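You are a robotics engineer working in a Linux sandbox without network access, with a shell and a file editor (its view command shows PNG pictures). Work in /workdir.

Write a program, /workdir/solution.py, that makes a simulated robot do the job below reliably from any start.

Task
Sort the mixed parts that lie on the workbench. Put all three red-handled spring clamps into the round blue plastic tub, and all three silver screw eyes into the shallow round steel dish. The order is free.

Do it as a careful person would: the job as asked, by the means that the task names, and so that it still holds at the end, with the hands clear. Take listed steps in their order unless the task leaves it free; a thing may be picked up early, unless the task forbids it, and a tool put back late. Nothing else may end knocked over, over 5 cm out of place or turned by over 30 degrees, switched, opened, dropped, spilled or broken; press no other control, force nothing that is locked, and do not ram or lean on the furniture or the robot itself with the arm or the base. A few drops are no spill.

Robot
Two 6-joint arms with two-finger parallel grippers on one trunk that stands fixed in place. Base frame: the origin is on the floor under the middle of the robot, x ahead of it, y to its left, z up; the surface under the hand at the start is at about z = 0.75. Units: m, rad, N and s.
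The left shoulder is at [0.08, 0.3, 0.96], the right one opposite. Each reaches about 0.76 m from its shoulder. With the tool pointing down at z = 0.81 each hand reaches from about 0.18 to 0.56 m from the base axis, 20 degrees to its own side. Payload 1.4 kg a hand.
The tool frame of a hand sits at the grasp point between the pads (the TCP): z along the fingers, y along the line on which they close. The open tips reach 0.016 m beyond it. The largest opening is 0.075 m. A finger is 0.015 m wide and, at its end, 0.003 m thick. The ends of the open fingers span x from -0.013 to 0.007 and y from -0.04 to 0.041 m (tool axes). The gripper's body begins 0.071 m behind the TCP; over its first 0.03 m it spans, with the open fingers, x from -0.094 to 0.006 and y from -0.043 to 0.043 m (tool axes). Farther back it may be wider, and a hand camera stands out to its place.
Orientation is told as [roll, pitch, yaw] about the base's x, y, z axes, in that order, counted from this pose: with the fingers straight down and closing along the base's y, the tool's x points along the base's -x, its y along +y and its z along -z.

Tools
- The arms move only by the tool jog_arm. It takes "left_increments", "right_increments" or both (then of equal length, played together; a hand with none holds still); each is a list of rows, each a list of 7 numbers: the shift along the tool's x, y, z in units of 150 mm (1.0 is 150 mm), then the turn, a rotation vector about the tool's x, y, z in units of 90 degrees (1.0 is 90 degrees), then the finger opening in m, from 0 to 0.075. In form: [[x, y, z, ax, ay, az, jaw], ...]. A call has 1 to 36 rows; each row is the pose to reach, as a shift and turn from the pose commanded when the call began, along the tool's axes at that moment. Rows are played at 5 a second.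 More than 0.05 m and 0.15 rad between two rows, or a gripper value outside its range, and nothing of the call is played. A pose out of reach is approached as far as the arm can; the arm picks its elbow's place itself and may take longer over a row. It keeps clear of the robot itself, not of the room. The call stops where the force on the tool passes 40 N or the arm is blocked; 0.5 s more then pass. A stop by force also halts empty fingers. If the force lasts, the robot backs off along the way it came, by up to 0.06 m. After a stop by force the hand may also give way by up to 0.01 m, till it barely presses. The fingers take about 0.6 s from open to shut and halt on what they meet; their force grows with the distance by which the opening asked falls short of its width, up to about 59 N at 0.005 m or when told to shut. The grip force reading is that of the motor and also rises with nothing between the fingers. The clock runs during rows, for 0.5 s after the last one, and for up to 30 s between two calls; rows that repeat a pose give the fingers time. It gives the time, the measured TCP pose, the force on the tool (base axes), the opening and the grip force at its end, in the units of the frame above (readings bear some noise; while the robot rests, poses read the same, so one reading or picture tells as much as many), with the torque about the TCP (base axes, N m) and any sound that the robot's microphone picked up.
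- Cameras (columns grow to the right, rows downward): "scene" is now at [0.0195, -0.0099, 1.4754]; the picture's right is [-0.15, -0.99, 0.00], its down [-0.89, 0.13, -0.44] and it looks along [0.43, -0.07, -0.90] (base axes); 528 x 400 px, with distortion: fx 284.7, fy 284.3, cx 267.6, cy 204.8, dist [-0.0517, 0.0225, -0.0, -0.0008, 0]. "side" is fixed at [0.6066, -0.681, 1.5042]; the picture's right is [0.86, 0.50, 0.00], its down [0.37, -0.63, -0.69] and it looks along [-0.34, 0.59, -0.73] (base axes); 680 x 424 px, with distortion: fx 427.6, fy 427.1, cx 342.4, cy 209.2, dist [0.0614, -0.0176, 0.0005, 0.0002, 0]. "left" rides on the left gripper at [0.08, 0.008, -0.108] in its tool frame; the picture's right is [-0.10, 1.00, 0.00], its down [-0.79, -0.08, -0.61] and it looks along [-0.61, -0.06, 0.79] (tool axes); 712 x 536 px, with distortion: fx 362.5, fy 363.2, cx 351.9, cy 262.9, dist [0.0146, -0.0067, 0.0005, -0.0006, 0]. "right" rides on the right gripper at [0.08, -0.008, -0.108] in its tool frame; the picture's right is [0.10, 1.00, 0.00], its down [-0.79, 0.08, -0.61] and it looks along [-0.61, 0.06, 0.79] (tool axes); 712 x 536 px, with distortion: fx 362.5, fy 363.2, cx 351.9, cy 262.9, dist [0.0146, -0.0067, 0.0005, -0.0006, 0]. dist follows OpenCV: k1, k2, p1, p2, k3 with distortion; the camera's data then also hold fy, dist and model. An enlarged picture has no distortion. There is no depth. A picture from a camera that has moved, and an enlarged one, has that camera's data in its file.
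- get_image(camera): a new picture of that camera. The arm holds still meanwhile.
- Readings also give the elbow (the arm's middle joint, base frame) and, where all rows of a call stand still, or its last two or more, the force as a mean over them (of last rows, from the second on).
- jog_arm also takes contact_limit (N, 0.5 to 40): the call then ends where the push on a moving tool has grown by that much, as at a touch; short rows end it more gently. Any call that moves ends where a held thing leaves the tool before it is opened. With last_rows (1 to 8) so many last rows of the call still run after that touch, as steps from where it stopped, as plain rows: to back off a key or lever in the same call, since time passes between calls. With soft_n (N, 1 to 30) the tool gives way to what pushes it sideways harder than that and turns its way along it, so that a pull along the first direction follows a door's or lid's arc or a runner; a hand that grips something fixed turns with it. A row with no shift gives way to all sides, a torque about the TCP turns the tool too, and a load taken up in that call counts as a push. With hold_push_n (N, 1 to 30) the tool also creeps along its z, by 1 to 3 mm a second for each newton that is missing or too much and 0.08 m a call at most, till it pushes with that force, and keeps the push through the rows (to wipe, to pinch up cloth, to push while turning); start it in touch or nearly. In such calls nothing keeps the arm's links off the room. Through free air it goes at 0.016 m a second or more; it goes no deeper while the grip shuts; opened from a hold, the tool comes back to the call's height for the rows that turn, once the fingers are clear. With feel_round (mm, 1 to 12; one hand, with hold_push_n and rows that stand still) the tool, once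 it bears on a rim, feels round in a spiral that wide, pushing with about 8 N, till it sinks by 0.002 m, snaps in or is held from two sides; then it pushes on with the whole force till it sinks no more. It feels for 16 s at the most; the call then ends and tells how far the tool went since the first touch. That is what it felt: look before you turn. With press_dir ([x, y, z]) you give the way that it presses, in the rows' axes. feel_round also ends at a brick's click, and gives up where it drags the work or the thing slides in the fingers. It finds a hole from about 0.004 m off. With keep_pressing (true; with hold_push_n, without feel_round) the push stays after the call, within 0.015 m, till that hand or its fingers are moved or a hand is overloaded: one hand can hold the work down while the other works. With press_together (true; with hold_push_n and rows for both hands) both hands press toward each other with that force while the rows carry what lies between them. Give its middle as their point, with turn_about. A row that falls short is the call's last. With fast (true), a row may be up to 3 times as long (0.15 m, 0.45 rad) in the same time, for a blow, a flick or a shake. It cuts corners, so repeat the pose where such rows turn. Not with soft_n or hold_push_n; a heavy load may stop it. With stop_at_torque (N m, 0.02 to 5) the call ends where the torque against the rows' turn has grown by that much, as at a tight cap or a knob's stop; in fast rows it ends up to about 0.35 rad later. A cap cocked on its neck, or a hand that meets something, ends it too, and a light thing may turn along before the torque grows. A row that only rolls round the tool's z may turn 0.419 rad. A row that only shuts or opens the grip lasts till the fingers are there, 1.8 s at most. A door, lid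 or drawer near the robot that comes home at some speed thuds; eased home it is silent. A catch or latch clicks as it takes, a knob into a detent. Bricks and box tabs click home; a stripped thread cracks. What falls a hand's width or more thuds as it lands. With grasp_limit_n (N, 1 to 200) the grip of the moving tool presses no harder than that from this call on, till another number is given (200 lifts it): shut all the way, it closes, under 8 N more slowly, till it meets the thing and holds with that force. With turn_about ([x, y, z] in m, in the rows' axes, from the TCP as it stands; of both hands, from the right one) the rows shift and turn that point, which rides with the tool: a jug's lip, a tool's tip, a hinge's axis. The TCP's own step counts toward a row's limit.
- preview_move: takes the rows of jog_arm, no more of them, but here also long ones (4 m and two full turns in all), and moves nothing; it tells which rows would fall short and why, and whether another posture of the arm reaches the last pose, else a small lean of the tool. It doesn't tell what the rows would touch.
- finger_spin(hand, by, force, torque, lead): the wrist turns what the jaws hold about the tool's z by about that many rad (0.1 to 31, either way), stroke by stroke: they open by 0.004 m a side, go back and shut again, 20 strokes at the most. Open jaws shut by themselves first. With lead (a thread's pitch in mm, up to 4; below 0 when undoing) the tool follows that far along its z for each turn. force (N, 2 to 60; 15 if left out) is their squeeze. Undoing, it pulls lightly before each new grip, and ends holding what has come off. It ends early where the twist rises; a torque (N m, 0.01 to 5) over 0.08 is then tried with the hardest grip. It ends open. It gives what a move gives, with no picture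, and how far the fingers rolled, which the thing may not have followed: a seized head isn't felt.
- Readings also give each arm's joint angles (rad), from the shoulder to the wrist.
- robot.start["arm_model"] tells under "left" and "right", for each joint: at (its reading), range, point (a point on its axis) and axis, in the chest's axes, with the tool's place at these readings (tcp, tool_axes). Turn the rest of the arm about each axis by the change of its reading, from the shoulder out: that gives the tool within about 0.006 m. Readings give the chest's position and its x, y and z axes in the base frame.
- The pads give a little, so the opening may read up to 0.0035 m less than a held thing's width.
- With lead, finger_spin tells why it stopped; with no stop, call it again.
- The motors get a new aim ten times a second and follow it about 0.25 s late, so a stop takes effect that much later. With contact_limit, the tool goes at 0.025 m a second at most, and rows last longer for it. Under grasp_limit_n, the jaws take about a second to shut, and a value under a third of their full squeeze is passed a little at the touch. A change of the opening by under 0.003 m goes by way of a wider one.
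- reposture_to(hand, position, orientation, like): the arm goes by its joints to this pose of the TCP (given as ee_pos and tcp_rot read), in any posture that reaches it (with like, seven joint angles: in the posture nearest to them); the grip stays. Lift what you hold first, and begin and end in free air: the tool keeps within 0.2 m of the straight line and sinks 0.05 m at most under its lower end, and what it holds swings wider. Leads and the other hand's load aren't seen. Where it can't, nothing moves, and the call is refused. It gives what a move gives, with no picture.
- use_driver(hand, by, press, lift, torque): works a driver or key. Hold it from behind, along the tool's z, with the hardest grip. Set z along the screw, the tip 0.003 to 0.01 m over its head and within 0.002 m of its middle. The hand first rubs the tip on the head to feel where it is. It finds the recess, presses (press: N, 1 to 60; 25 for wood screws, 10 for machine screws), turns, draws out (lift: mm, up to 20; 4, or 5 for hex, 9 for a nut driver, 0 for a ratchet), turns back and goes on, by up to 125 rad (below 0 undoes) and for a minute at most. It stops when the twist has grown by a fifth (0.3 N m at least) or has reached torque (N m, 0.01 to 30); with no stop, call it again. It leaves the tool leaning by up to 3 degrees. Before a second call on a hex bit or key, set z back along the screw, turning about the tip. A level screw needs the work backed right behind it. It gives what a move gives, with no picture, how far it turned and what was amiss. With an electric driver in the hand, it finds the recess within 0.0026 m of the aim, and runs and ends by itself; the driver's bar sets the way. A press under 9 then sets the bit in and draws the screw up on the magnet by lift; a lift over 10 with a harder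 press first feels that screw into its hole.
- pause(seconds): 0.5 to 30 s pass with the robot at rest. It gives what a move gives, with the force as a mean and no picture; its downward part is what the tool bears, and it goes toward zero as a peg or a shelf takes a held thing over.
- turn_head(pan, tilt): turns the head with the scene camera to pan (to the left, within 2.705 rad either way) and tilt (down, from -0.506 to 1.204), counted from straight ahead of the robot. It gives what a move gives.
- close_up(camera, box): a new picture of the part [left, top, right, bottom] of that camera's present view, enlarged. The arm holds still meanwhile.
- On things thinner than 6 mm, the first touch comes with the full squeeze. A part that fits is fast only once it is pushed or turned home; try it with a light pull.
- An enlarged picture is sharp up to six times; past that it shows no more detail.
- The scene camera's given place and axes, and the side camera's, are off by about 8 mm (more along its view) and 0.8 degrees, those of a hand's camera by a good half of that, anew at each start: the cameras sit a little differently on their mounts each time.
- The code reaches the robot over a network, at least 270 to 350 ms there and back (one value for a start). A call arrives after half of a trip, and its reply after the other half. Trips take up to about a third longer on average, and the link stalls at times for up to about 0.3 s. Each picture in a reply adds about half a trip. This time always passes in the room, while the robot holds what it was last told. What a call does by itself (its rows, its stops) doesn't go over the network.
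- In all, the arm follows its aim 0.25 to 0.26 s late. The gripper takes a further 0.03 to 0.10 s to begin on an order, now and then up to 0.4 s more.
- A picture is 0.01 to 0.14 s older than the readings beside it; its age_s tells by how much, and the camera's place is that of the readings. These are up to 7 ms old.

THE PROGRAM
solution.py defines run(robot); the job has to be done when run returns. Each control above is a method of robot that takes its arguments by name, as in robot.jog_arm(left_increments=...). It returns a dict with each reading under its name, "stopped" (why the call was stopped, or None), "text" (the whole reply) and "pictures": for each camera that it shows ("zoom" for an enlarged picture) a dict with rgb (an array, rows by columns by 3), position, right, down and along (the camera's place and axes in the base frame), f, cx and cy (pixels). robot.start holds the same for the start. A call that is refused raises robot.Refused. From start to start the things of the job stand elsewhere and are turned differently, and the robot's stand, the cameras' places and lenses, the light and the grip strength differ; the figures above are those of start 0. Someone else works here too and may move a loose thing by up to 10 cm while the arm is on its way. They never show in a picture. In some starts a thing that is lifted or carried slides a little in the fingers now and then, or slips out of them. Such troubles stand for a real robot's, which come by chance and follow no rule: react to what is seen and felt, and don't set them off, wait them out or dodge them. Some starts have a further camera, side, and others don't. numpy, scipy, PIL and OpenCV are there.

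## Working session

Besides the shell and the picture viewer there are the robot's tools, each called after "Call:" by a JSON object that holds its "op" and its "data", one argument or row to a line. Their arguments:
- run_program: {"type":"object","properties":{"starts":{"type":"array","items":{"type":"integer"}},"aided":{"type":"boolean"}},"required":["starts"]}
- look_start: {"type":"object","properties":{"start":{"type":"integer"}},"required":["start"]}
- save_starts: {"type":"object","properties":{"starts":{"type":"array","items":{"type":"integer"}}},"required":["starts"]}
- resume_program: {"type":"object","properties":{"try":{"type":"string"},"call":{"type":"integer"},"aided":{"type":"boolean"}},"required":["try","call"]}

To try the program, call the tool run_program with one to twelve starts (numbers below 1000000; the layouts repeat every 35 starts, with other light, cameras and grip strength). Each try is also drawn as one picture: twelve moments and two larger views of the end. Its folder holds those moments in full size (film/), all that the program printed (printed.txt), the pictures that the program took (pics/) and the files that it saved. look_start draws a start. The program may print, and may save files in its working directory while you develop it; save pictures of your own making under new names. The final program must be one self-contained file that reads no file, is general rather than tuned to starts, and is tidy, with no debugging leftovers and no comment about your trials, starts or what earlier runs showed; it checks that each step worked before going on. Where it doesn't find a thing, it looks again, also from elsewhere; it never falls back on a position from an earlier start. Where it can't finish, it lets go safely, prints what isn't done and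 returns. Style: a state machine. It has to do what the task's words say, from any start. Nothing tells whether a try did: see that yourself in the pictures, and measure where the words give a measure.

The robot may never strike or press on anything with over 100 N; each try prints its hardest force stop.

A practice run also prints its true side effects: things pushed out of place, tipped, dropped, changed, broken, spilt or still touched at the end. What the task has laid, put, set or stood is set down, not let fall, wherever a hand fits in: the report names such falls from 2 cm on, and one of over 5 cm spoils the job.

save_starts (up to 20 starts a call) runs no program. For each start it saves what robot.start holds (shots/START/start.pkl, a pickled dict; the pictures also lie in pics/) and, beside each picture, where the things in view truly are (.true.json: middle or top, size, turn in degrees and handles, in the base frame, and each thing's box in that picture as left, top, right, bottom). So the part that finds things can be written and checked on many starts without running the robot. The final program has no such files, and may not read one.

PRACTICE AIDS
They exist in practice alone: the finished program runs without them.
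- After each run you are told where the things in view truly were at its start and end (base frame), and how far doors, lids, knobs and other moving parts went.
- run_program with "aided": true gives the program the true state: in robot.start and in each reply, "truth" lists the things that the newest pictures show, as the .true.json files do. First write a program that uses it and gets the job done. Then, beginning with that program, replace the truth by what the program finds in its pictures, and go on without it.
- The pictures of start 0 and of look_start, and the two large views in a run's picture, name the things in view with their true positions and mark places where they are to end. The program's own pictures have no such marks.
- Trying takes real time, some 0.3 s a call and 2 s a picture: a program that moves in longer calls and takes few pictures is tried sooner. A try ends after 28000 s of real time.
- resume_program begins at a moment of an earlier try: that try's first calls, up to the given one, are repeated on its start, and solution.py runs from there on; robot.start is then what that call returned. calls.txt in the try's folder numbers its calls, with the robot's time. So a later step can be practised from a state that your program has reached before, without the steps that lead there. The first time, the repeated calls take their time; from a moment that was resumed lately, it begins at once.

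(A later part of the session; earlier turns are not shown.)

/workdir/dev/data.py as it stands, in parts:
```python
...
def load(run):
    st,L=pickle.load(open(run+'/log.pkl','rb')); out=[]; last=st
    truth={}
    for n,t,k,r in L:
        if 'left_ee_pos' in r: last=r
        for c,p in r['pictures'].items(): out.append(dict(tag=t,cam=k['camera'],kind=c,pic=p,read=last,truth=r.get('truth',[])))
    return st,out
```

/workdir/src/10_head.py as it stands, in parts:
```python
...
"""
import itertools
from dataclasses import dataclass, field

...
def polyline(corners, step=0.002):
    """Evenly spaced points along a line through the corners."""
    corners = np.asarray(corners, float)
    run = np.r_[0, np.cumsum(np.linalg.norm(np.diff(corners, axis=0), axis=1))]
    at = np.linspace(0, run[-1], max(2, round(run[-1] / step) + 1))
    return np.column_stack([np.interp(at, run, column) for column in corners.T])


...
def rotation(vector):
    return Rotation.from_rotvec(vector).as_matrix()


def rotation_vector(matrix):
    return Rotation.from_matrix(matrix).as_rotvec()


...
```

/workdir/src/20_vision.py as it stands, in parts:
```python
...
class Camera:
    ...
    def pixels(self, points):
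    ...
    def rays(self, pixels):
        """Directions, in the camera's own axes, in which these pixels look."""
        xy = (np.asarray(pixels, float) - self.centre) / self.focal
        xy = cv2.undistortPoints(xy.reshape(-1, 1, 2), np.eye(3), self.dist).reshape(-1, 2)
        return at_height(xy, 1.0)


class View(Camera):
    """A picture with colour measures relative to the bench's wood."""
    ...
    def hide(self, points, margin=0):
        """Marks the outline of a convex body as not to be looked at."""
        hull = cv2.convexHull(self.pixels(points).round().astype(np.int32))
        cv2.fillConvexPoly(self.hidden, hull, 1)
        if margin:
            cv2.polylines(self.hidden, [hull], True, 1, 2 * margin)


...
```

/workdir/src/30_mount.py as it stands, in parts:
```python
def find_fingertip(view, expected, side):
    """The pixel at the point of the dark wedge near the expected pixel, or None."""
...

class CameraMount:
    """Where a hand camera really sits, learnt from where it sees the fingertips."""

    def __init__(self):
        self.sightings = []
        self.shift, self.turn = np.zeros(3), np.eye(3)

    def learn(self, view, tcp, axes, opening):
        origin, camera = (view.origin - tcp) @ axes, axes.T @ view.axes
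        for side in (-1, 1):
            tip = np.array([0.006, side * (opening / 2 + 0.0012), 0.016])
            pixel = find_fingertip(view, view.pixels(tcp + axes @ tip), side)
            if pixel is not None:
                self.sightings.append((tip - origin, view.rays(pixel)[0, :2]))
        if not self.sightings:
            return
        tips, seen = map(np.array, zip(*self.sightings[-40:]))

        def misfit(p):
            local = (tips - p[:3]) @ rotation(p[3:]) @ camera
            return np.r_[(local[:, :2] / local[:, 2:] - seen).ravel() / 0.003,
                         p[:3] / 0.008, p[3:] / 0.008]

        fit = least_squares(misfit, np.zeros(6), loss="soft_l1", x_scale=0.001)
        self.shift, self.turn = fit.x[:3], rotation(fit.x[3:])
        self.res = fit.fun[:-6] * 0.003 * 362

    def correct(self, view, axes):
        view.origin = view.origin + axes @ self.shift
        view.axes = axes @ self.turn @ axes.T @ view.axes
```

View /workdir/dev/m1.png

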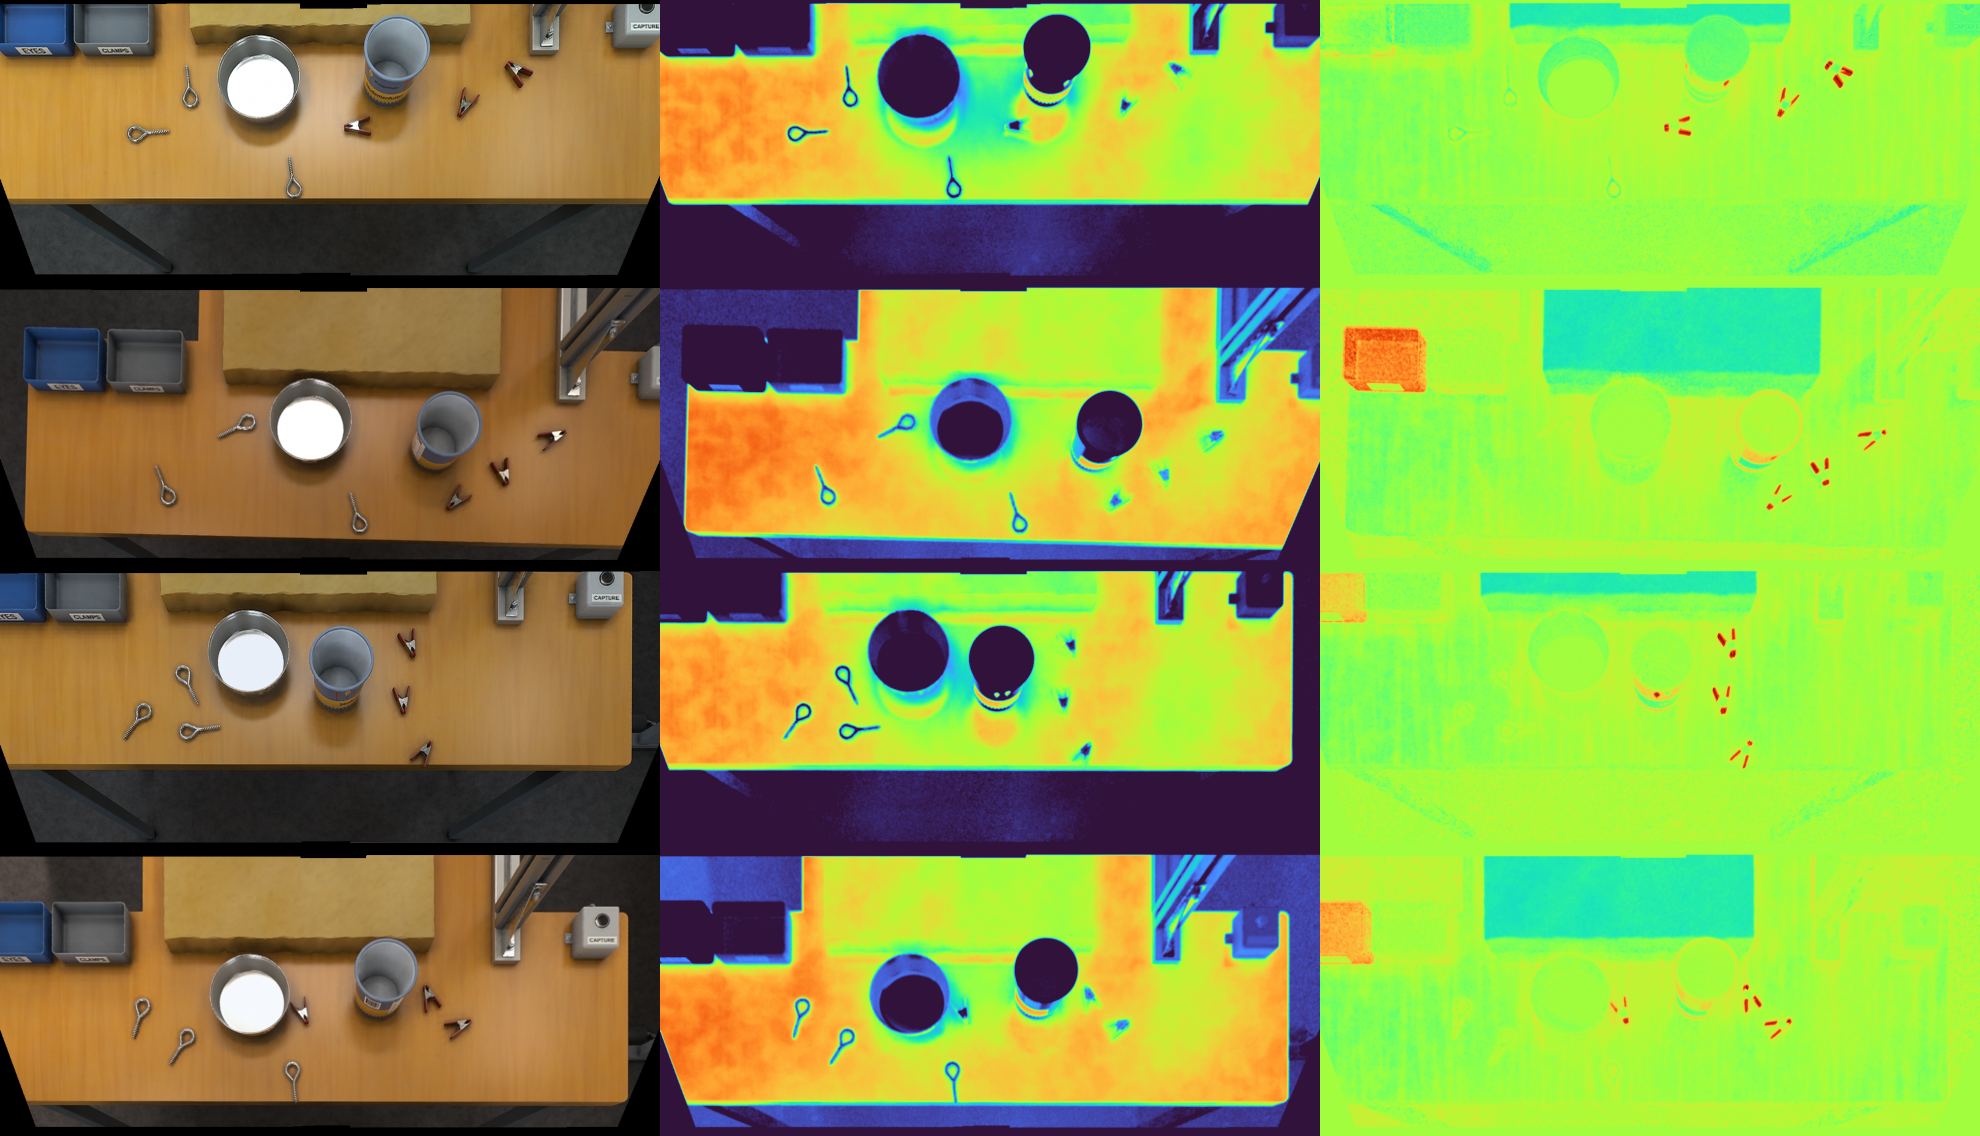

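```bash
cd /workdir && python - <<'E'
import pickle
for r in ('003_start6','004_start0','005_start1'):
    st,L=pickle.load(open(f'runs/{r}/log.pkl','rb'))
    seen=set()
    for n,t,k,x in L:
        key=(n,str(x['stopped'])[:30],tuple(sorted(q for q in x if 'short' in q or 'reach' in q)))
        if key in seen: continue
        seen.add(key)
        if n=='preview_move' or x['stopped'] or key[2]: print(r,n,{a:b for a,b in x.items() if a not in('text','pictures','truth') and not any(w in a for w in('_ee','_tcp','_ft','_torque','_grip','_joint','_elbow','chest','head'))})
print(st['arm_model']['right'])
E
grep -h "lo\b\|^ right\|^ left" runs/005_start*/printed.txt | grep -v None | head; cat runs/005_start5/printed.txt
```

```text
004_start0 jog_arm {'stopped': None, 'clock': 7.5, 'right hand out of reach, approached as far as the arm can': "row 2 (row 2: the arm would meet the robot's body; short by 0.007 m and 0.0 rad)", "right joints allow a turn about the tool's z of": [1.571, 0.0]}
004_start0 jog_arm {'stopped': "stopped in row 10 (right hand): the force on the tool changed by as much as was asked; the commanded pose now lies on the row's line, as far along as the tool got", 'clock': 29.7, "right joints allow a turn about the tool's z of": [1.92, -2.269], 'stopped in row 10 (right hand)': "the force on the tool changed by as much as was asked; the commanded pose now lies on the row's line, as far along as the tool got"}
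004_start0 jog_arm {'stopped': "stopped in row 8 (right hand): the force on the tool changed by as much as was asked; the commanded pose now lies on the row's line, as far along as the tool got", 'clock': 43.1, "right joints allow a turn about the tool's z of": [0.873, -3.491], 'stopped in row 8 (right hand)': "the force on the tool changed by as much as was asked; the commanded pose now lies on the row's line, as far along as the tool got"}
004_start0 jog_arm {'stopped': "stopped in row 8 (left hand): the force on the tool changed by as much as was asked; the commanded pose now lies on the row's line, as far along as the tool got", 'clock': 79.1, "left joints allow a turn about the tool's z of": [1.047, -3.142], 'stopped in row 8 (left hand)': "the force on the tool changed by as much as was asked; the commanded pose now lies on the row's line, as far along as the tool got"}
004_start0 jog_arm {'stopped': "stopped in row 6 (left hand): the force on the tool changed by as much as was asked; the commanded pose now lies on the row's line, as far along as the tool got", 'clock': 90.6, "left joints allow a turn about the tool's z of": [2.094, -2.094], 'stopped in row 6 (left hand)': "the force on the tool changed by as much as was asked; the commanded pose now lies on the row's line, as far along as the tool got"}
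{'at': [-0.64176, 0.07749, 0.0, 1.57115, 1.48493, 1.58284, -0.63862], 'range': [[-2.58309, 3.01942], [-1.53589, 2.05949], [0.0, 0.0], [0.03491, 3.05433], [-1.53589, 1.53589], [0.03491, 3.10669], [-2.05949, 2.05949]], 'point': [[0.06, -0.3, -0.0409], [0.076, -0.312, 0.0], [0.076, -0.312, 0.0], [0.0924, -0.3242, 0.2632], [0.2918, -0.4732, 0.304], [0.3239, -0.4972, 0.2303], [0.2923, -0.4741, 0.1947]], 'axis': [[0.0, 0.0, 1.0], [0.5985, 0.8011, 0.0], [0.0, 0.0, 0.0], [0.5985, 0.8011, 0.0], [0.5985, 0.8011, 0.0], [-0.8011, 0.5985, -0.008], [-0.0008, -0.0145, -0.9999]], 'slides': [False, False, False, False, False, False, False], 'tcp': [0.2482, -0.4758, 0.0637], 'tool_axes': [[-1.0, 0.0031, 0.0007], [0.0031, 0.9999, -0.0145], [-0.0008, -0.0145, -0.9999]]}
 right t 11.5 err mm [-1.5 -0.5  5.9] rot deg [-0.3 -1.  -0.3] F [-0.3, 1.1, 2.8] w 0.0195 0.0 None []
 right t 13.5 err mm [0.7 0.8 0.4] rot deg [ 0.1  0.1 -0. ] F [-2.4, 0.0, 3.2] w 0.0195 0.1 None []
 right t 16.1 err mm [-1.7  0.8 -3.5] rot deg [ 0.1  0.3 -0.1] F [-6.7, 0.9, -0.5] w 0.0499 0.0 None []
 right t 20.3 err mm [1.4 1.  2.2] rot deg [ 0.2 -0.2  0.8] F [-5.3, 2.7, -0.6] w 0.0499 0.0 None []
 left t 27.2 err mm [-3.7  2.5  2. ] rot deg [ 0.4 -0.5  0.6] F [-6.0, 4.3, -0.9] w 0.0197 0.1 None []
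 left t 29.1 err mm [ 3.6 -3.9  6.7] rot deg [-0.4 -0.7 -0.1] F [4.4, -3.4, 1.0] w 0.0197 0.0 None []
 left t 31.5 err mm [-0.6  0.1 -2.4] rot deg [ 0.   0.5 -0.3] F [1.9, -0.8, 0.0] w 0.0497 0.0 None []
 left t 36.2 err mm [2.8 0.1 3. ] rot deg [-0.1 -0.2 -0.3] F [-1.6, 0.9, 1.4] w 0.0497 0.0 None []
 left t 38.3 err mm [ -2.5   2.  -12.7] rot deg [ 0.6  1.4 -0.1] F [-0.8, 0.3, -2.4] w 0.0497 0.0 None []
 left t 41.8 err mm [ 0.7 -2.8  3.3] rot deg [-0.6 -0.4 -0.4] F [4.6, 0.4, 0.6] w 0.0497 0.1 None []
 left t 46.9 err mm [2.6 0.  3.7] rot deg [-0.4 -1.2  0.3] F [-1.4, 0.3, 1.1] w 0.0497 0.2 None []
 left t 49.0 err mm [-5.4  0.6 -7.3] rot deg [0.4 1.5 0.1] F [-2.3, 0.7, -2.5] w 0.0497 0.0 None []
```

```bash
cd /workdir && cat > src/40_arm.py <<'E'
# ----------------------------------------------------------------------------------------------
# The arms. A pose is (x, y, z, yaw, tilt, lean) of the point between the fingertips: tilt swings
# the tips forward along the hand's heading, and lean swings them sideways.
# ----------------------------------------------------------------------------------------------

TOOL_DOWN = np.diag([-1.0, 1.0, -1.0])
TIP_BEYOND_TCP = 0.016
FULLY_OPEN = 0.075


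def tool_axes(poses):
    angles = np.asarray(poses)[..., [3, 5, 4]] * [1, 1, -1]
    return Rotation.from_euler("ZXY", angles).as_matrix() @ TOOL_DOWN


def pose_of(tcp, axes):
    yaw, lean, pitch = Rotation.from_matrix(axes @ TOOL_DOWN).as_euler("ZXY")
    return np.r_[tcp + TIP_BEYOND_TCP * axes[:, 2], yaw, -pitch, lean]


def tcp_of(pose):
    return pose[:3] - TIP_BEYOND_TCP * tool_axes(pose)[:, 2]


def raised(poses, height):
    return poses + np.array([0, 0, height, 0, 0, 0])


def with_z(pose, z):
    return raised(pose, z - pose[2])


def drawn_back(poses, z):
    """The poses moved back along the fingers until the tips are at height z."""
    along = tool_axes(poses)[..., 2]
    shift = along * (z - poses[..., 2:3]) / along[..., 2:]
    return poses + np.concatenate([shift, 0 * shift], axis=-1)


def path(waypoints, step, turn=0.12):
    """Poses after the first waypoint, no farther apart than the step and the turn."""
    poses = []
    for start, end in zip(waypoints, waypoints[1:]):
        change = end - start
        count = max(np.linalg.norm(change[:3]) / step, np.abs(change[3:]).sum() / turn, 1)
        poses.extend(np.linspace(start, end, int(np.ceil(count)) + 1)[1:])
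    return np.array(poses)


def box(xs, ys, zs):
    return np.array(list(itertools.product(xs, ys, zs)))


def hand_bodies(opening):
    """Convex pieces of the gripper and its camera, in tool axes from the fingertips."""
    sections = [(0, -0.003, 0.003), (-0.024, -0.022, 0.009), (-0.059, -0.050, 0.024),
                (-0.068, -0.090, 0.024), (-0.079, -0.090, 0.024)]
    bodies = []
    for side in (1, -1):
        levels = [box((0.006, rear), side * (opening / 2 + np.array([0, thickness])), [z])
                  for z, rear, thickness in sections]
        bodies += [np.vstack(pair) for pair in zip(levels, levels[1:])]
    return bodies + [box((0.008, -0.094), (-0.034, 0.034), (-0.068, -0.081)),
                     box((0.008, -0.094), (-0.044, 0.044), (-0.081, -0.12)),
                     box((-0.01, -0.078), (-0.034, 0.034), (-0.12, -0.19)),
                     box((0.068, 0.104), (-0.022, 0.022), (-0.118, -0.15))]


@functools.cache
def hand_cloud(opening):
    """Points all over the hand, in tool axes from the fingertips."""
    points = np.vstack([polyline(pair, 0.009) for body in hand_bodies(opening)
                        for pair in itertools.combinations(body, 2)])
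    corners = np.vstack(hand_bodies(opening))
    cells = np.round(points / np.where(points[:, 2:] > -0.03, 0.005, 0.018))
    return np.unique(np.vstack([corners, points[np.unique(cells, axis=0, return_index=True)[1]]]),
                     axis=0)


def carried(cloud, poses):
    """Points given in tool axes from the fingertips, in the base frame for each pose."""
    return poses[..., None, :3] + cloud @ np.swapaxes(tool_axes(poses), -1, -2)


class Kinematics:
    def __init__(self, start, hand):
        model = start["arm_model"][hand]
        real = np.linalg.norm(model["axis"], axis=1) > 0.5
        chest, origin = np.array(start["chest axes"]), np.array(start["chest position"])
        self.rest = np.array(model["at"])[real]
        self.limits = np.array(model["range"])[real] + [0.06, -0.06]
        self.limits[-1] += [0.15, -0.15]
        self.points = np.array(model["point"])[real] @ chest + origin
        self.axes = np.array(model["axis"])[real] @ chest
        self.tool = (np.array(model["tool_axes"]) @ chest).T
        self.tip = np.array(model["tcp"]) @ chest + origin + TIP_BEYOND_TCP * self.tool[:, 2]
        self.base = self.points[0, :2]

    def bearing(self, xy):
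        """The direction in which the arm points to reach xy."""
        offset = xy - self.base
        return np.arctan2(offset[..., 1], offset[..., 0])

    def forward(self, angles):
        turn, shift = np.tile(np.eye(3), (len(angles), 1, 1)), 0
        pivots, axes = [], []
        for point, axis, change in zip(self.points, self.axes, (angles - self.rest).T):
            pivots.append(turn @ point + shift)
            axes.append(turn @ axis)
            turn = turn @ rotation(change[:, None] * axis)
            shift = pivots[-1] - turn @ point
        return turn @ self.tip + shift, turn @ self.tool, np.stack(pivots, 1), np.stack(axes, 1)

    def reaches(self, poses):
        """Which of the poses the arm can take with some joint travel to spare."""
        angles = np.tile(self.rest, (len(poses), 1))
        angles[:, 0] = self.bearing(poses[:, :2])
        angles[:, -1] = angles[:, 0] - poses[:, 3]
        wanted = tool_axes(poses)
        for _ in range(20):
            angles = np.clip(angles, *self.limits.T)
            tip, tool, pivots, axes = self.forward(angles)
            error = np.c_[poses[:, :3] - tip, 0.2 * rotation_vector(wanted @ tool.swapaxes(1, 2))]
            slopes = np.concatenate([np.cross(axes, tip[:, None] - pivots), 0.2 * axes], axis=2)
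            change = np.linalg.solve(slopes @ slopes.swapaxes(1, 2) + 1e-4 * np.eye(6),
                                     slopes @ error[..., None])[..., 0]
            angles = angles + change / np.maximum(1, np.abs(change).max(1, keepdims=True) / 0.4)
        return np.linalg.norm(error, axis=1) < 0.001


class Arm:
    """One arm with its gripper and camera. `pose` is measured and `aim` is commanded."""

    def __init__(self, robot, hand):
        self.robot, self.hand = robot, hand
        side = 1 if hand == "left" else -1
        self.home = np.array([0.32, 0.30 * side, 0.94, 0, 0.1, 0])
        self.parking = np.array([0.13, 0.55 * side, 0.98, 1.3 * side, 0, 0])
        self.parked = False
        self.kinematics = Kinematics(robot.start, hand)
        self.height_error = 0.0     # by how much the readings lie above the bench's frame
        self.opening = FULLY_OPEN
        self.read(robot.start)
        self.aim = self.pose
        view = View(robot.start["pictures"][hand])
        self.mount = CameraMount(view, self.pose)
        self.mount.learn(view, self.pose, self.width)

    def read(self, reply):
        axes = Rotation.from_euler("xyz", reply[f"{self.hand}_tcp_rot"]).as_matrix() @ TOOL_DOWN
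        self.pose = raised(pose_of(np.array(reply[f"{self.hand}_ee_pos"]), axes), -self.height_error)
        self.width = reply[f"{self.hand}_gripper_width"]

    def rows(self, poses):
        axes, tcp = tool_axes(self.aim), tcp_of(self.aim)
        rows = [[*(tcp_of(pose) - tcp) @ axes / 0.15,
                 *rotation_vector(axes.T @ tool_axes(pose)) / (np.pi / 2), self.opening]
                for pose in poses]
        return {f"{self.hand}_increments": np.array(rows).tolist()}

    def can_follow(self, *waypoints):
        poses = path([self.aim, *waypoints], 0.06, 0.5)
        reply = self.robot.preview_move(**self.rows(poses))
        return reply

    def play(self, poses, **options):
        """Plays the poses; False if the robot stopped on the way."""
        for first in range(0, len(poses), 24):
            part = poses[first:first + 24]
            reply = self.robot.jog_arm(**self.rows(part), **options)
            self.read(reply)
            if reply["stopped"]:
                line = np.linspace([self.aim, *part[:-1]], part, 10).reshape(-1, 6)
                self.aim = line[np.linalg.norm(line[:, :3] - self.pose[:3], axis=1).argmin()]
                return False
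            self.aim = part[-1]
        return True

    def move(self, *waypoints):
        return self.play(path([self.aim, *waypoints], 0.03))

    def feel_to(self, goal, force):
        """Goes slowly to the goal; False if a touch ended that early."""
        aim = self.aim + goal - self.pose
        return self.play(path([self.aim, aim], 0.005), contact_limit=force)

    def settle(self, goal, tolerance=0.0015):
        """Works off what friction and weight leave between the hand and the goal."""
        limits = np.array([tolerance, tolerance, 0.004, 0.03, 0.04, 0.04])
        for _ in range(5):
            if np.all(np.abs(goal - self.pose) < limits):
                break
            if not self.move(self.aim + goal - self.pose):
                break

    def set_fingers(self, opening):
        self.opening = opening
        self.play([self.aim] * 2)

    def swing_to(self, pose):
        """Goes by the joints, which is only for free air."""
        angles = Rotation.from_matrix(tool_axes(pose) @ TOOL_DOWN).as_euler("xyz")
        self.read(self.robot.reposture_to(hand=self.hand, orientation=angles.tolist(),
                                          position=tcp_of(raised(pose, self.height_error)).tolist()))
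        self.aim = pose

    def look(self):
        """A picture from the hand's camera, with the hand itself marked as hidden."""
        view = View(self.robot.get_image(camera=self.hand)["pictures"][self.hand])
        view.origin[2] -= self.height_error
        self.pose = self.mount.hand_pose(view)
        if self.width > 0.03:
            self.mount.learn(view, self.pose, self.width)
        self.mount.correct(view, self.pose)
        for body in hand_bodies(self.width)[:-1]:
            view.hide(carried(body, self.pose), 2)
        return view
E
python - <<'E'
s=open('/workdir/src/30_mount.py').read()
s=s[:s.index('class CameraMount')]+'''class CameraMount:
    """Where a hand camera really sits, learnt from where it sees the fingertips."""

    def __init__(self, view, pose):
        axes = tool_axes(pose)
        self.origin, self.axes = (view.origin - pose[:3]) @ axes, axes.T @ view.axes
        self.shift, self.turn = np.zeros(3), np.eye(3)
        self.sightings = []

    def hand_pose(self, view):
        """The hand's pose as it was read when the picture was taken."""
        axes = view.axes @ self.axes.T
        return pose_of(view.origin - axes @ (self.origin + [0, 0, TIP_BEYOND_TCP]), axes)

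    def learn(self, view, pose, opening):
        for side in (-1, 1):
            tip = np.array([[0.006, side * (opening / 2 + 0.0012), 0]])
            pixel = find_fingertip(view, view.pixels(carried(tip, pose))[0], side)
            if pixel is not None:
                self.sightings.append((tip[0] - self.origin, view.rays(pixel)[0, :2]))
        if not self.sightings:
            return
        tips, seen = map(np.array, zip(*self.sightings))

        def misfit(p):
            local = (tips - p[:3]) @ rotation(p[3:]) @ self.axes
            return np.r_[(local[:, :2] / local[:, 2:] - seen).ravel() / 0.002, p / 0.008]

        fit = least_squares(misfit, np.zeros(6), loss="soft_l1", x_scale=0.001)
        self.shift, self.turn = fit.x[:3], rotation(fit.x[3:])

    def correct(self, view, pose):
        axes = tool_axes(pose)
        view.origin = view.origin + axes @ self.shift
        view.axes = axes @ self.turn @ axes.T @ view.axes


'''
open('/workdir/src/30_mount.py','w').write(s)
s=open('/workdir/src/10_head.py').read().replace("import itertools\n","import enum\nimport functools\nimport itertools\n")
open('/workdir/src/10_head.py','w').write(s)
E
cat > dev/e5.py <<'E'

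import pickle
def run(robot):
    out=[]; rng=np.random.default_rng(0)
    arms={h:Arm(robot,h) for h in ('right','left')}
    try:
        for h,a in arms.items():
            out.append(('model',h,a.kinematics.tool,tool_axes(a.pose),a.kinematics.tip,a.pose))
            a.swing_to(a.parking)
        for h,a in arms.items():
            s=1 if h=='left' else -1
            a.swing_to(a.home); out.append(('home',h,a.pose-a.aim))
            P=np.c_[rng.uniform(.22,.38,900),s*rng.uniform(-.15,.45,900),rng.choice([.75,.875],900),rng.uniform(-1.8,1.8,900),rng.uniform(-.3,.5,900),rng.uniform(-.35,.35,900)]
            P[:,3]+=a.kinematics.bearing(P[:,:2]); ok=a.kinematics.reaches(P)
            for p,o in list(zip(P,ok))[:220]:
                r=robot.preview_move(**a.rows([p])); out.append(('pv',h,p,o,{k:v for k,v in r.items() if k!='pictures'}))
            # motion test in free air
            for xy,yaw,tilt in (((.36,.33*s),.3,.15),((.45,.28*s),-1.2,.1),((.33,.36*s),1.4,.1)):
                g=np.array([*xy,.80,yaw,tilt,0]); lk=drawn_back(g,.90)
                a.move(lk); out.append(('look',h,a.pose-lk)); v=a.look(); out.append(('pic',h,a.pose-lk))
                hv=raised(g,.02); ok=a.feel_to(hv,8); out.append(('hover',h,a.pose-hv,ok)); v=a.look(); out.append(('pic',h,a.pose-hv))
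                hv=hv+[.003,-.003,0,0,0,0]
                for i in range(5):
                    a.move(a.aim+hv-a.pose); out.append(('settle',h,a.pose-hv,a.aim-hv))
                a.read(robot.pause(seconds=2)); out.append(('pause',h,a.pose-hv))
                g=raised(hv,-.03); ok=a.feel_to(g,5); out.append(('down',h,a.pose-g,ok))
                a.read(robot.pause(seconds=2)); out.append(('pause',h,a.pose-g))
                a.move(with_z(a.aim,.9)); a.move(a.home); out.append(('home',h,a.pose-a.aim))
            a.swing_to(a.parking)
    finally: pickle.dump(out,open('out.pkl','wb'))
E
cat src/10_head.py src/20_vision.py src/30_mount.py src/40_arm.py dev/e5.py > solution.py; python -c "
import pickle,time
exec(open('solution.py').read())
class R: start=pickle.load(open('shots/4/start.pkl','rb'))
a=Arm(R,'right'); print(a.pose,a.kinematics.tip,a.kinematics.tool.round(3),tool_axes(a.pose).round(3),a.mount.shift,len(hand_cloud(.05)))
P=np.c_[np.linspace(.3,.7,800),np.full(800,-.3),np.full(800,.75),np.zeros(800),np.full(800,.2),np.zeros(800)]
t=time.time(); o=a.kinematics.reaches(P); print(time.time()-t,P[o,0].min(),P[o,0].max(),o.sum())
"
```

```text
[ 2.84843998e-01 -1.75732000e-01  1.01030068e+00 -1.79997810e-05
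  9.00001800e-03 -1.99991900e-03] [ 0.28489767 -0.17588421  1.0103    ] [[-1.     0.001  0.008]
 [ 0.001  1.    -0.002]
 [-0.008 -0.002 -1.   ]] [[-1.     0.     0.009]
 [-0.     1.    -0.002]
 [-0.009 -0.002 -1.   ]] [ 0.00164127 -0.00140725  0.00064317] 354
0.3177177906036377 0.3 0.6028785982478098 606
```

Call:
{"op": "run_program", "data": {
  "starts": [4]
}}

```text
start 4: the program ran to its end; ended at 318 s after 530 calls; force stops 0; side effects: none; picture: runs/006_start4/film.png
truly, at the start (base frame, m): spring clamp middle [0.338, -0.243, 0.756], turned -115.0 degrees; nut tub middle [0.511, -0.168, 0.792], turned 17.0 degrees; spring clamp middle [0.408, -0.351, 0.756], turned 45.0 degrees; spring clamp middle [0.49, -0.358, 0.756], turned -11.0 degrees; screw eye middle [0.533, 0.228, 0.753], turned 126.0 degrees; steel parts dish middle [0.467, 0.008, 0.771], turned 175.0 degrees; screw eye middle [0.395, 0.151, 0.753], turned -25.0 degrees; screw eye middle [0.31, 0.232, 0.753], turned -79.0 degrees; clamp lever middle [0.323, -0.237, 0.756], turned to -0.0 degrees (shut 0.0, open 27.0); clamp lever middle [0.419, -0.361, 0.756], turned to -0.0 degrees (shut 0.0, open 27.0); clamp lever middle [0.488, -0.373, 0.756], turned to -0.0 degrees (shut 0.0, open 27.0); clamp tray middle [0.612, 0.36, 0.766], turned -90.0 degrees
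truly, at the end (base frame, m): spring clamp middle [0.338, -0.243, 0.756], turned -115.0 degrees; nut tub middle [0.511, -0.168, 0.792], turned 17.0 degrees; spring clamp middle [0.408, -0.351, 0.756], turned 45.0 degrees; spring clamp middle [0.49, -0.358, 0.756], turned -11.0 degrees; screw eye middle [0.533, 0.228, 0.753], turned 126.0 degrees; steel parts dish middle [0.467, 0.008, 0.771], turned 175.0 degrees; screw eye middle [0.395, 0.151, 0.753], turned -25.0 degrees; screw eye middle [0.31, 0.232, 0.753], turned -79.0 degrees; clamp lever middle [0.419, -0.361, 0.756], turned to -0.0 degrees (shut 0.0, open 27.0); clamp lever middle [0.323, -0.237, 0.756], turned to -0.0 degrees (shut 0.0, open 27.0)
truly, parts that move: clamp lever turns from 0 (shut) to 27 (open) degrees: -0 at the start, -0 to -0 on the way, -0 at the end; clamp lever turns from 0 (shut) to 27 (open) degrees: -0 at the start, -0 to -0 on the way, -0 at the end; clamp lever turns from 0 (shut) to 27 (open) degrees: -0 at the start, -0 to -0 on the way, -0 at the end; capture button slides from 0 (shut) to 2 (open) mm: -0 at the start, -0 to -0 on the way, -0 at the end
```

```bash
cd /workdir && cat > dev/a5.py <<'E'
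import pickle,collections
exec(''.join(open(f'src/{f}').read() for f in ('10_head.py','20_vision.py','30_mount.py','40_arm.py')))
O=pickle.load(open('runs/006_start4/out.pkl','rb'))
f=lambda e:' '.join(f'{x:5.1f}' for x in np.r_[e[:3]*1000,np.degrees(e[3:])])
for o in O:
    if o[0] in('home','look','pic','hover','settle','pause','down'): print(o[0].ljust(7),o[1][0],f(o[2]),(f(o[3]) if o[0]=='settle' else o[3]) if len(o)>3 else '')
C=collections.Counter()
import re
for o in O:
    if o[0]=='pv':
        t=[v for k,v in o[4].items() if 'short' in k]; C[(bool(o[3]),re.sub(r'[-\d.]+','#',str(t))[:200])]+=1
for k,v in C.items(): print(v,k)
print([o for o in O if o[0]=='pv'][0][4])
E
python dev/a5.py
```

```text
home    r   1.5   0.7  -0.7  -0.5  -0.3   0.2 
look    r   1.3  -1.4   0.9  -0.1   0.5  -0.4 
pic     r   0.9  -2.1   0.7  -0.0   0.5  -0.5 
hover   r   1.2   1.4   2.9   0.1   0.0   0.0 True
pic     r   0.9   1.1   2.8   0.1   0.0  -0.1 
settle  r  -3.2   1.9  -2.5  -0.1  -0.7   0.4  -1.8   1.0  -3.5  -0.1  -0.6   0.6
settle  r  -0.5   0.1  -0.7  -0.2  -0.3   0.1   1.4  -0.9  -1.0   0.0   0.1   0.2
settle  r   0.3  -0.4  -0.8   0.2  -0.1   0.1   1.9  -1.0  -0.2   0.2   0.4   0.0
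settle  r   0.7   0.3  -0.5   0.1   0.0   0.0   1.6  -0.6   0.6  -0.1   0.5  -0.1
settle  r   0.5  -0.4  -0.6  -0.1   0.0   0.0   0.9  -0.9   1.1  -0.2   0.5  -0.1
pause   r   0.4  -0.4  -0.6  -0.1   0.0   0.1 
down    r   2.5  -0.7   5.8  -0.0   0.9  -0.3 True
pause   r   2.4  -0.7   5.7  -0.2   0.9  -0.3 
home    r  -1.0   0.3  -3.2   0.2  -0.7   0.1 
look    r  -0.5  -0.4   1.6   0.2  -0.2   0.3 
pic     r   0.7   0.8   1.2   0.2  -0.2   0.3 
hover   r   1.8   1.9   4.1   0.0   0.3   0.6 True
pic     r   3.1   3.2   4.0   0.0   0.2   0.6 
settle  r  -4.8  -1.9  -3.7  -0.2  -0.2  -0.8  -3.8  -4.0  -5.2  -0.3  -0.0  -0.8
settle  r  -0.2  -1.2  -0.8  -0.1   0.1  -0.1   1.0  -2.1  -1.5  -0.1   0.2  -0.1
settle  r   0.4  -0.9  -0.2  -0.1   0.2   0.0   1.2  -0.9  -0.7   0.0   0.2   0.1
settle  r   0.4  -0.7  -0.1  -0.1   0.1   0.0   0.9   0.1  -0.4   0.1  -0.0   0.1
settle  r   0.6  -0.2  -0.1  -0.1   0.2   0.0   0.5   0.8  -0.3   0.2  -0.1   0.1
pause   r   0.7  -0.3  -0.1  -0.1   0.2   0.0 
down    r   3.4   0.0   4.7   0.3   0.2   0.6 True
pause   r   2.4  -0.3   4.2   0.2   0.2   0.6 
home    r   1.8  -1.0  -1.6  -0.5  -0.1  -0.3 
look    r   2.6   0.0   3.4  -0.2  -0.1  -0.4 
pic     r   3.0  -2.1   3.0  -0.2  -0.2  -0.5 
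hover   r  -1.3  -0.4   0.6  -0.0  -0.1  -0.1 True
pic     r  -0.7  -2.1   0.4   0.0  -0.1  -0.3 
settle  r  -5.0   3.2  -3.4  -0.0  -0.1   0.8  -2.3   4.1  -3.4   0.1   0.3   0.7
settle  r   1.0   0.9   1.0   0.0  -0.1   0.1   2.8   0.9   0.0   0.2   0.3  -0.1
settle  r   2.9  -0.1   0.9  -0.1   0.3  -0.3   1.7   0.1  -0.9   0.2   0.4  -0.2
settle  r   0.4   0.5  -0.7   0.2   0.2   0.1  -1.1   0.1  -1.8   0.3   0.1   0.1
settle  r  -0.6   0.1  -1.1   0.1   0.2   0.2  -1.6  -0.4  -1.1   0.1  -0.1  -0.0
pause   r  -0.8   0.3  -1.2   0.1   0.2   0.2 
down    r   1.0   0.0   3.5   0.1  -0.1  -0.6 True
pause   r   0.8   0.0   3.4   0.1  -0.1  -0.6 
home    r  -1.5  -0.8  -3.3   0.1  -0.5   0.2 
home    l   1.8  -1.4  -0.3   0.3  -0.1  -0.7 
look    l  -0.0  -2.2   2.0  -0.6   0.1  -0.4 
pic     l  -0.4  -2.3   1.9  -0.7   0.1  -0.4 
hover   l   2.1  -0.6   1.8   0.2   0.2   0.0 True
pic     l   2.3  -0.4   2.0   0.1   0.2   0.0 
settle  l  -1.1   1.0  -0.5   0.2  -0.0   0.0  -1.9   2.6  -3.9   0.5  -0.2   0.3
settle  l  -1.1   0.7  -0.9   0.3  -0.1   0.0  -0.8   1.6  -3.3   0.3  -0.2   0.3
settle  l  -1.4   0.7  -1.3   0.2  -0.1   0.1   0.4   0.9  -2.4  -0.0  -0.1   0.3
settle  l   0.2   0.8  -0.5   0.1   0.0   0.1   1.8   0.2  -1.1  -0.2   0.0   0.2
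settle  l   0.3   0.0  -0.5   0.0   0.1   0.0   1.6  -0.7  -0.6  -0.4   0.0   0.1
pause   l   0.3   0.1  -0.5   0.0   0.0   0.0 
down    l   2.9   0.0   3.2   0.0   0.5   0.0 True
pause   l   2.8   0.0   3.1  -0.1   0.4   0.0 
home    l   1.3   2.2  -2.5   0.8  -0.2   0.4 
look    l  -0.3   1.1   1.7   0.4   0.1   0.4 
pic     l  -0.1   0.2   1.4   0.3  -0.1   0.5 
hover   l   1.9   1.2   3.4  -0.3   0.0   0.3 True
pic     l   1.7   0.6   2.7  -0.4  -0.2   0.2 
settle  l  -1.6   2.0  -2.0   0.1  -0.1  -0.6  -1.6  -0.8  -4.1   0.0   0.3  -0.7
settle  l   1.3  -1.2  -1.7  -0.1   0.2   0.0   0.0  -2.8  -2.1  -0.1   0.4  -0.1
settle  l  -1.2  -0.6  -2.9   0.0   0.1  -0.3  -1.3  -1.5  -0.4  -0.0   0.2  -0.1
settle  l  -2.0   0.3  -2.9   0.1  -0.1  -0.5  -0.1  -0.9   2.5  -0.0   0.1   0.2
settle  l  -1.1  -0.6  -1.1   0.0  -0.1  -0.4   2.0  -1.2   5.5  -0.2   0.2   0.7
pause   l  -0.8  -0.7  -0.9   0.0  -0.1  -0.4 
down    l   4.3  -1.3  11.3  -0.1   0.7   1.3 True
pause   l   4.1  -1.3  11.3  -0.1   0.7   1.3 
home    l   2.3  -2.4  -0.5  -0.4   0.2  -0.2 
look    l   0.2  -1.5   2.8  -0.6   0.0  -0.2 
pic     l  -0.4  -1.0   2.8  -0.7  -0.0  -0.2 
hover   l   2.7   0.1   0.4   0.8  -0.1  -0.3 True
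pic     l   2.0   0.5   0.5   0.8   0.0  -0.3 
settle  l  -1.7   1.6  -2.6   0.3  -0.1   0.4  -1.6   0.5  -3.4  -0.1   0.0   0.6
settle  l  -1.0   0.9  -1.5   0.1   0.0   0.4   0.1  -1.1  -0.7  -0.4   0.1   0.2
settle  l  -0.7  -0.8  -1.3  -0.3   0.0   0.4   1.2  -2.0   0.8  -0.5   0.1  -0.2
settle  l   0.1  -0.4  -0.5  -0.2   0.1   0.2   1.9  -1.1   2.1  -0.2   0.1  -0.6
settle  l   1.1  -1.3   0.3  -0.3  -0.1  -0.2   1.8  -0.7   2.6   0.0   0.0  -0.8
pause   l   1.0  -0.8   0.3  -0.1  -0.1  -0.2 
down    l   2.9   0.6   4.7   0.0   0.3  -1.0 True
pause   l   2.8   0.5   4.6   0.0   0.3  -1.0 
home    l  -1.3   2.2  -4.1   0.7  -0.6   0.4 
331 (True, '[]')
24 (True, '["row # (row #: the arm would meet the robot\'s body; short by # m and # rad; no clear posture reaches the last pose from here; it does with the tool turned by [#, #, #] rad about the base axes)"]')
40 (False, '[]')
32 (False, "['row # (row #: joint # at its end (# is at the shoulder); short by # m and # rad; no clear posture reaches the last pose from here; it does with the tool turned by [#, #, #] rad about the base axes)'")
2 (False, '["row # (row #: the arm would meet the robot\'s body; short by # m and # rad; no clear posture reaches the last pose from here)"]')
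3 (True, '["row # (row #: the arm would meet the robot\'s body; short by # m and # rad; no clear posture reaches the last pose from here)"]')
4 (False, '["row # (row #: the arm can\'t take that pose from this posture; short by # m and # rad; no clear posture reaches the last pose from here; it does with the tool turned by [#, #, #] rad about the base a')
4 (False, '["row # (row #: the arm would meet the robot\'s body; short by # m and # rad; no clear posture reaches the last pose from here; it does with the tool turned by [#, #, #] rad about the base axes)"]')
{'stopped': None, 'text': 'every row is in reach', 'every row is in reach': ''}
```

```bash
cd /workdir && cat >> dev/a5.py <<'E'
print('----')
rows=[]
for o in O:
    if o[0]=='pv' and o[3]:
        t=str([v for k,v in o[4].items() if 'short' in k]); P=carried(hand_cloud(.075),o[2]); cam=carried(np.array([[.086,0,-.134]]),o[2])[0]
        i=P[:,0].argmin()
        rows.append(('body' in t,o[1][0],cam,P[i],o[2],re.findall(r'short by ([\d.]+)',t)))
for r in sorted(rows,key=lambda r:r[3][0])[:75]: print('HIT' if r[0] else '   ',r[1],r[2].round(3),r[3].round(3),r[4][2:].round(2),r[5])
print('max x among hits',sorted([round(r[3][0],3) for r in rows if r[0]])[-5:])
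E
python dev/a5.py | sed -n '/----/,$p'
```

```text
----
    l [0.095 0.048 0.959] [0.07  0.026 0.961] [ 0.88 -0.07  0.43  0.2 ] []
    l [0.106 0.1   0.951] [0.077 0.085 0.951] [ 0.88 -0.28  0.48  0.27] []
HIT r [ 0.109 -0.262  0.843] [ 0.081 -0.247  0.851] [ 0.75  0.3   0.37 -0.02] ['0.032']
HIT r [ 0.111 -0.036  0.861] [ 0.088 -0.014  0.866] [ 0.75  0.12  0.19 -0.27] ['0.02']
HIT r [ 0.117 -0.201  0.862] [ 0.09  -0.189  0.874] [0.75 0.37 0.22 0.04] ['0.015']
HIT l [0.119 0.307 0.833] [0.095 0.286 0.835] [ 0.75 -0.06  0.44  0.2 ] ['0.036']
HIT r [ 0.117 -0.366  0.859] [ 0.095 -0.383  0.877] [ 0.75 -0.04  0.2  -0.29] ['0.016']
HIT r [ 0.127 -0.386  0.841] [ 0.096 -0.381  0.849] [0.75 0.58 0.39 0.05] ['0.031']
    r [0.129 0.04  0.972] [0.096 0.04  0.977] [ 0.88  0.8   0.34 -0.15] []
    r [ 0.129 -0.173  0.953] [ 0.099 -0.185  0.955] [ 0.88 -0.39  0.48  0.2 ] []
HIT r [ 0.282 -0.044  0.883] [0.107 0.001 0.84 ] [ 0.75  2.72 -0.09 -0.34] ['0.12']
    l [0.135 0.121 0.979] [0.11  0.107 0.995] [ 0.88 -0.23  0.26 -0.24] []
    r [ 0.14  -0.466  0.838] [ 0.11  -0.465  0.852] [0.75 0.65 0.39 0.25] []
    l [0.137 0.242 0.994] [0.111 0.226 1.005] [ 0.88 -0.33  0.16  0.07] []
    l [0.15  0.501 0.953] [0.117 0.499 0.955] [ 0.88 -0.72  0.48  0.16] []
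    r [ 0.142 -0.035  0.991] [ 0.118 -0.015  1.   ] [ 0.88  0.16  0.17 -0.17] []
    l [0.14  0.195 0.882] [0.119 0.215 0.896] [ 0.75  0.15  0.02 -0.06] []
    r [ 0.139 -0.073  1.009] [ 0.119 -0.09   0.989] [ 0.88 -0.09 -0.04  0.21] []
HIT r [0.15  0.008 0.845] [0.12  0.009 0.858] [ 0.75 -0.76  0.35 -0.18] ['0.037']
HIT r [ 0.269 -0.321  0.875] [ 0.122 -0.434  0.817] [ 0.75 -2.22  0.06  0.24] ['0.046']
    r [ 0.145 -0.256  0.876] [ 0.123 -0.242  0.895] [0.75 0.19 0.06 0.22] []
    l [ 0.15  -0.076  0.998] [ 0.123 -0.061  1.008] [ 0.88  0.37  0.1  -0.16] []
    l [0.153 0.524 0.866] [0.123 0.525 0.879] [ 0.75 -0.81  0.18 -0.02] []
    l [0.155 0.473 0.966] [0.125 0.471 0.978] [ 0.88 -0.66  0.38 -0.21] []
    r [ 0.152 -0.248  0.969] [ 0.125 -0.265  0.978] [ 0.88 -0.21  0.37  0.01] []
HIT r [ 0.243 -0.134  0.895] [ 0.125 -0.004  0.909] [ 0.75  2.09 -0.21 -0.21] ['0.054']
    r [ 0.157 -0.351  0.979] [ 0.126 -0.344  0.982] [ 0.88  0.63  0.25 -0.32] []
    l [0.155 0.339 0.882] [0.127 0.325 0.891] [ 0.75 -0.51 -0.06  0.32] []
    r [ 0.157 -0.17   1.019] [ 0.127 -0.176  1.032] [ 0.88 -0.89 -0.23  0.28] []
    r [ 0.15  -0.394  1.005] [ 0.128 -0.373  1.014] [ 0.88  0.19 -0.01 -0.28] []
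HIT r [ 0.162 -0.016  0.866] [ 0.13  -0.017  0.873] [ 0.75  0.91  0.14 -0.27] ['0.01']
HIT l [ 0.161 -0.098  0.828] [ 0.13  -0.089  0.837] [0.75 0.44 0.48 0.14] ['0.065']
HIT r [0.161 0.021 0.863] [0.132 0.015 0.877] [ 0.75 -0.6   0.21 -0.1 ] ['0.017']
    l [0.158 0.058 0.974] [0.134 0.077 0.985] [0.88 0.08 0.32 0.06] []
    r [ 0.164 -0.278  0.978] [ 0.135 -0.275  0.992] [0.88 0.64 0.28 0.19] []
HIT r [ 0.302 -0.132  0.873] [ 0.135 -0.044  0.829] [ 0.75  2.36  0.11 -0.13] ['0.058']
    r [ 0.219 -0.034  1.016] [0.136 0.123 0.936] [ 0.88  1.76 -0.1  -0.12] []
    r [0.324 0.037 0.963] [0.137 0.1   0.965] [ 0.88  2.49  0.41 -0.12] []
HIT l [0.169 0.12  0.857] [0.137 0.117 0.861] [ 0.75 -0.77  0.21  0.32] ['0.01']
    l [0.167 0.133 0.952] [0.138 0.12  0.959] [ 0.88 -0.3   0.49 -0.06] []
HIT l [0.169 0.42  0.851] [0.138 0.415 0.861] [ 0.75 -0.61  0.31  0.01] ['0.015']
    r [ 0.169 -0.265  0.898] [ 0.139 -0.265  0.884] [ 0.75  0.76 -0.2  -0.1 ] []
    r [ 0.166 -0.46   0.859] [ 0.139 -0.447  0.874] [0.75 0.31 0.23 0.17] []
    l [0.167 0.441 1.006] [0.14  0.429 1.02 ] [ 0.88 -0.46  0.04  0.04] []
HIT r [0.169 0.194 0.849] [0.141 0.183 0.86 ] [ 0.75 -0.4   0.33 -0.08] ['0.037']
HIT r [ 0.169 -0.015  0.861] [ 0.141 -0.01   0.877] [0.75 0.58 0.21 0.19] ['0.011']
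HIT l [0.173 0.007 0.844] [0.141 0.014 0.847] [ 0.75 -1.04  0.34  0.26] ['0.032']
    l [0.163 0.058 0.877] [0.141 0.081 0.887] [ 0.75  0.11  0.04 -0.22] []
HIT l [ 0.17  -0.129  0.832] [ 0.142 -0.146  0.831] [ 0.75 -0.26  0.42  0.33] ['0.065']
    r [ 0.163 -0.192  0.871] [ 0.142 -0.17   0.884] [ 0.75  0.02  0.14 -0.01] []
HIT r [ 0.173 -0.349  0.86 ] [ 0.142 -0.351  0.871] [ 0.75 -0.77  0.24  0.01] ['0.014']
    r [ 0.173 -0.285  0.97 ] [ 0.144 -0.288  0.984] [0.88 0.83 0.34 0.22] []
    r [0.176 0.017 0.991] [0.144 0.017 0.997] [ 0.88  0.89  0.14 -0.29] []
    l [0.175 0.23  1.008] [0.144 0.231 1.018] [ 0.88 -1.04 -0.04  0.26] []
HIT l [ 0.177 -0.19   0.833] [ 0.144 -0.186  0.834] [ 0.75  0.65  0.43 -0.27] ['0.071']
HIT r [ 0.285 -0.073  0.891] [0.144 0.045 0.818] [ 0.75  1.97 -0.15  0.25] ['0.033']
    r [ 0.282 -0.267  0.989] [ 0.145 -0.129  0.954] [ 0.88  2.05  0.2  -0.09] []
    l [ 0.174 -0.089  0.876] [ 0.147 -0.073  0.868] [0.75 0.45 0.   0.33] []
    r [ 0.178 -0.306  0.97 ] [ 0.148 -0.318  0.975] [ 0.88 -0.43  0.36  0.15] []
HIT l [0.183 0.113 0.829] [0.15  0.111 0.828] [ 0.75  0.85  0.45 -0.32] ['0.038']
    r [ 0.242 -0.244  1.012] [ 0.151 -0.084  0.951] [ 0.88  1.75 -0.03 -0.01] []
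    l [0.181 0.247 0.853] [0.151 0.235 0.859] [ 0.75 -0.46  0.27  0.22] []
HIT l [0.18  0.35  0.859] [0.151 0.364 0.866] [ 0.75 -1.29  0.23  0.19] ['0.025']
    r [ 0.178 -0.196  0.889] [ 0.152 -0.181  0.901] [ 0.75  0.48 -0.1  -0.23] []
    r [ 0.179 -0.262  0.992] [ 0.152 -0.27   1.009] [ 0.88 -0.5   0.16 -0.16] []
    l [0.181 0.268 0.974] [0.153 0.254 0.983] [ 0.88  1.24  0.33 -0.04] []
    r [ 0.18  -0.156  1.003] [ 0.153 -0.141  1.014] [ 0.88  0.43  0.03 -0.23] []
    r [ 0.179 -0.061  1.018] [ 0.154 -0.04   1.015] [ 0.88  0.16 -0.25  0.32] []
    l [0.183 0.416 0.897] [0.154 0.407 0.886] [ 0.75 -0.54 -0.18 -0.05] []
    l [0.186 0.275 0.842] [0.156 0.263 0.845] [ 0.75 -0.44  0.36  0.26] []
    l [0.184 0.291 1.024] [0.156 0.285 1.009] [ 0.88  0.96 -0.26 -0.18] []
    l [0.186 0.03  0.872] [0.156 0.035 0.884] [ 0.75 -1.    0.13  0.04] []
    r [ 0.179 -0.268  0.869] [ 0.157 -0.289  0.878] [ 0.75 -0.11  0.14  0.16] []
HIT l [0.229 0.004 0.838] [ 0.157 -0.175  0.856] [ 0.75 -1.63  0.42  0.04] ['0.025']
    l [0.184 0.146 0.973] [0.157 0.154 0.989] [0.88 0.41 0.3  0.29] []
max x among hits [np.float64(0.144), np.float64(0.15), np.float64(0.151), np.float64(0.157), np.float64(0.159)]
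```

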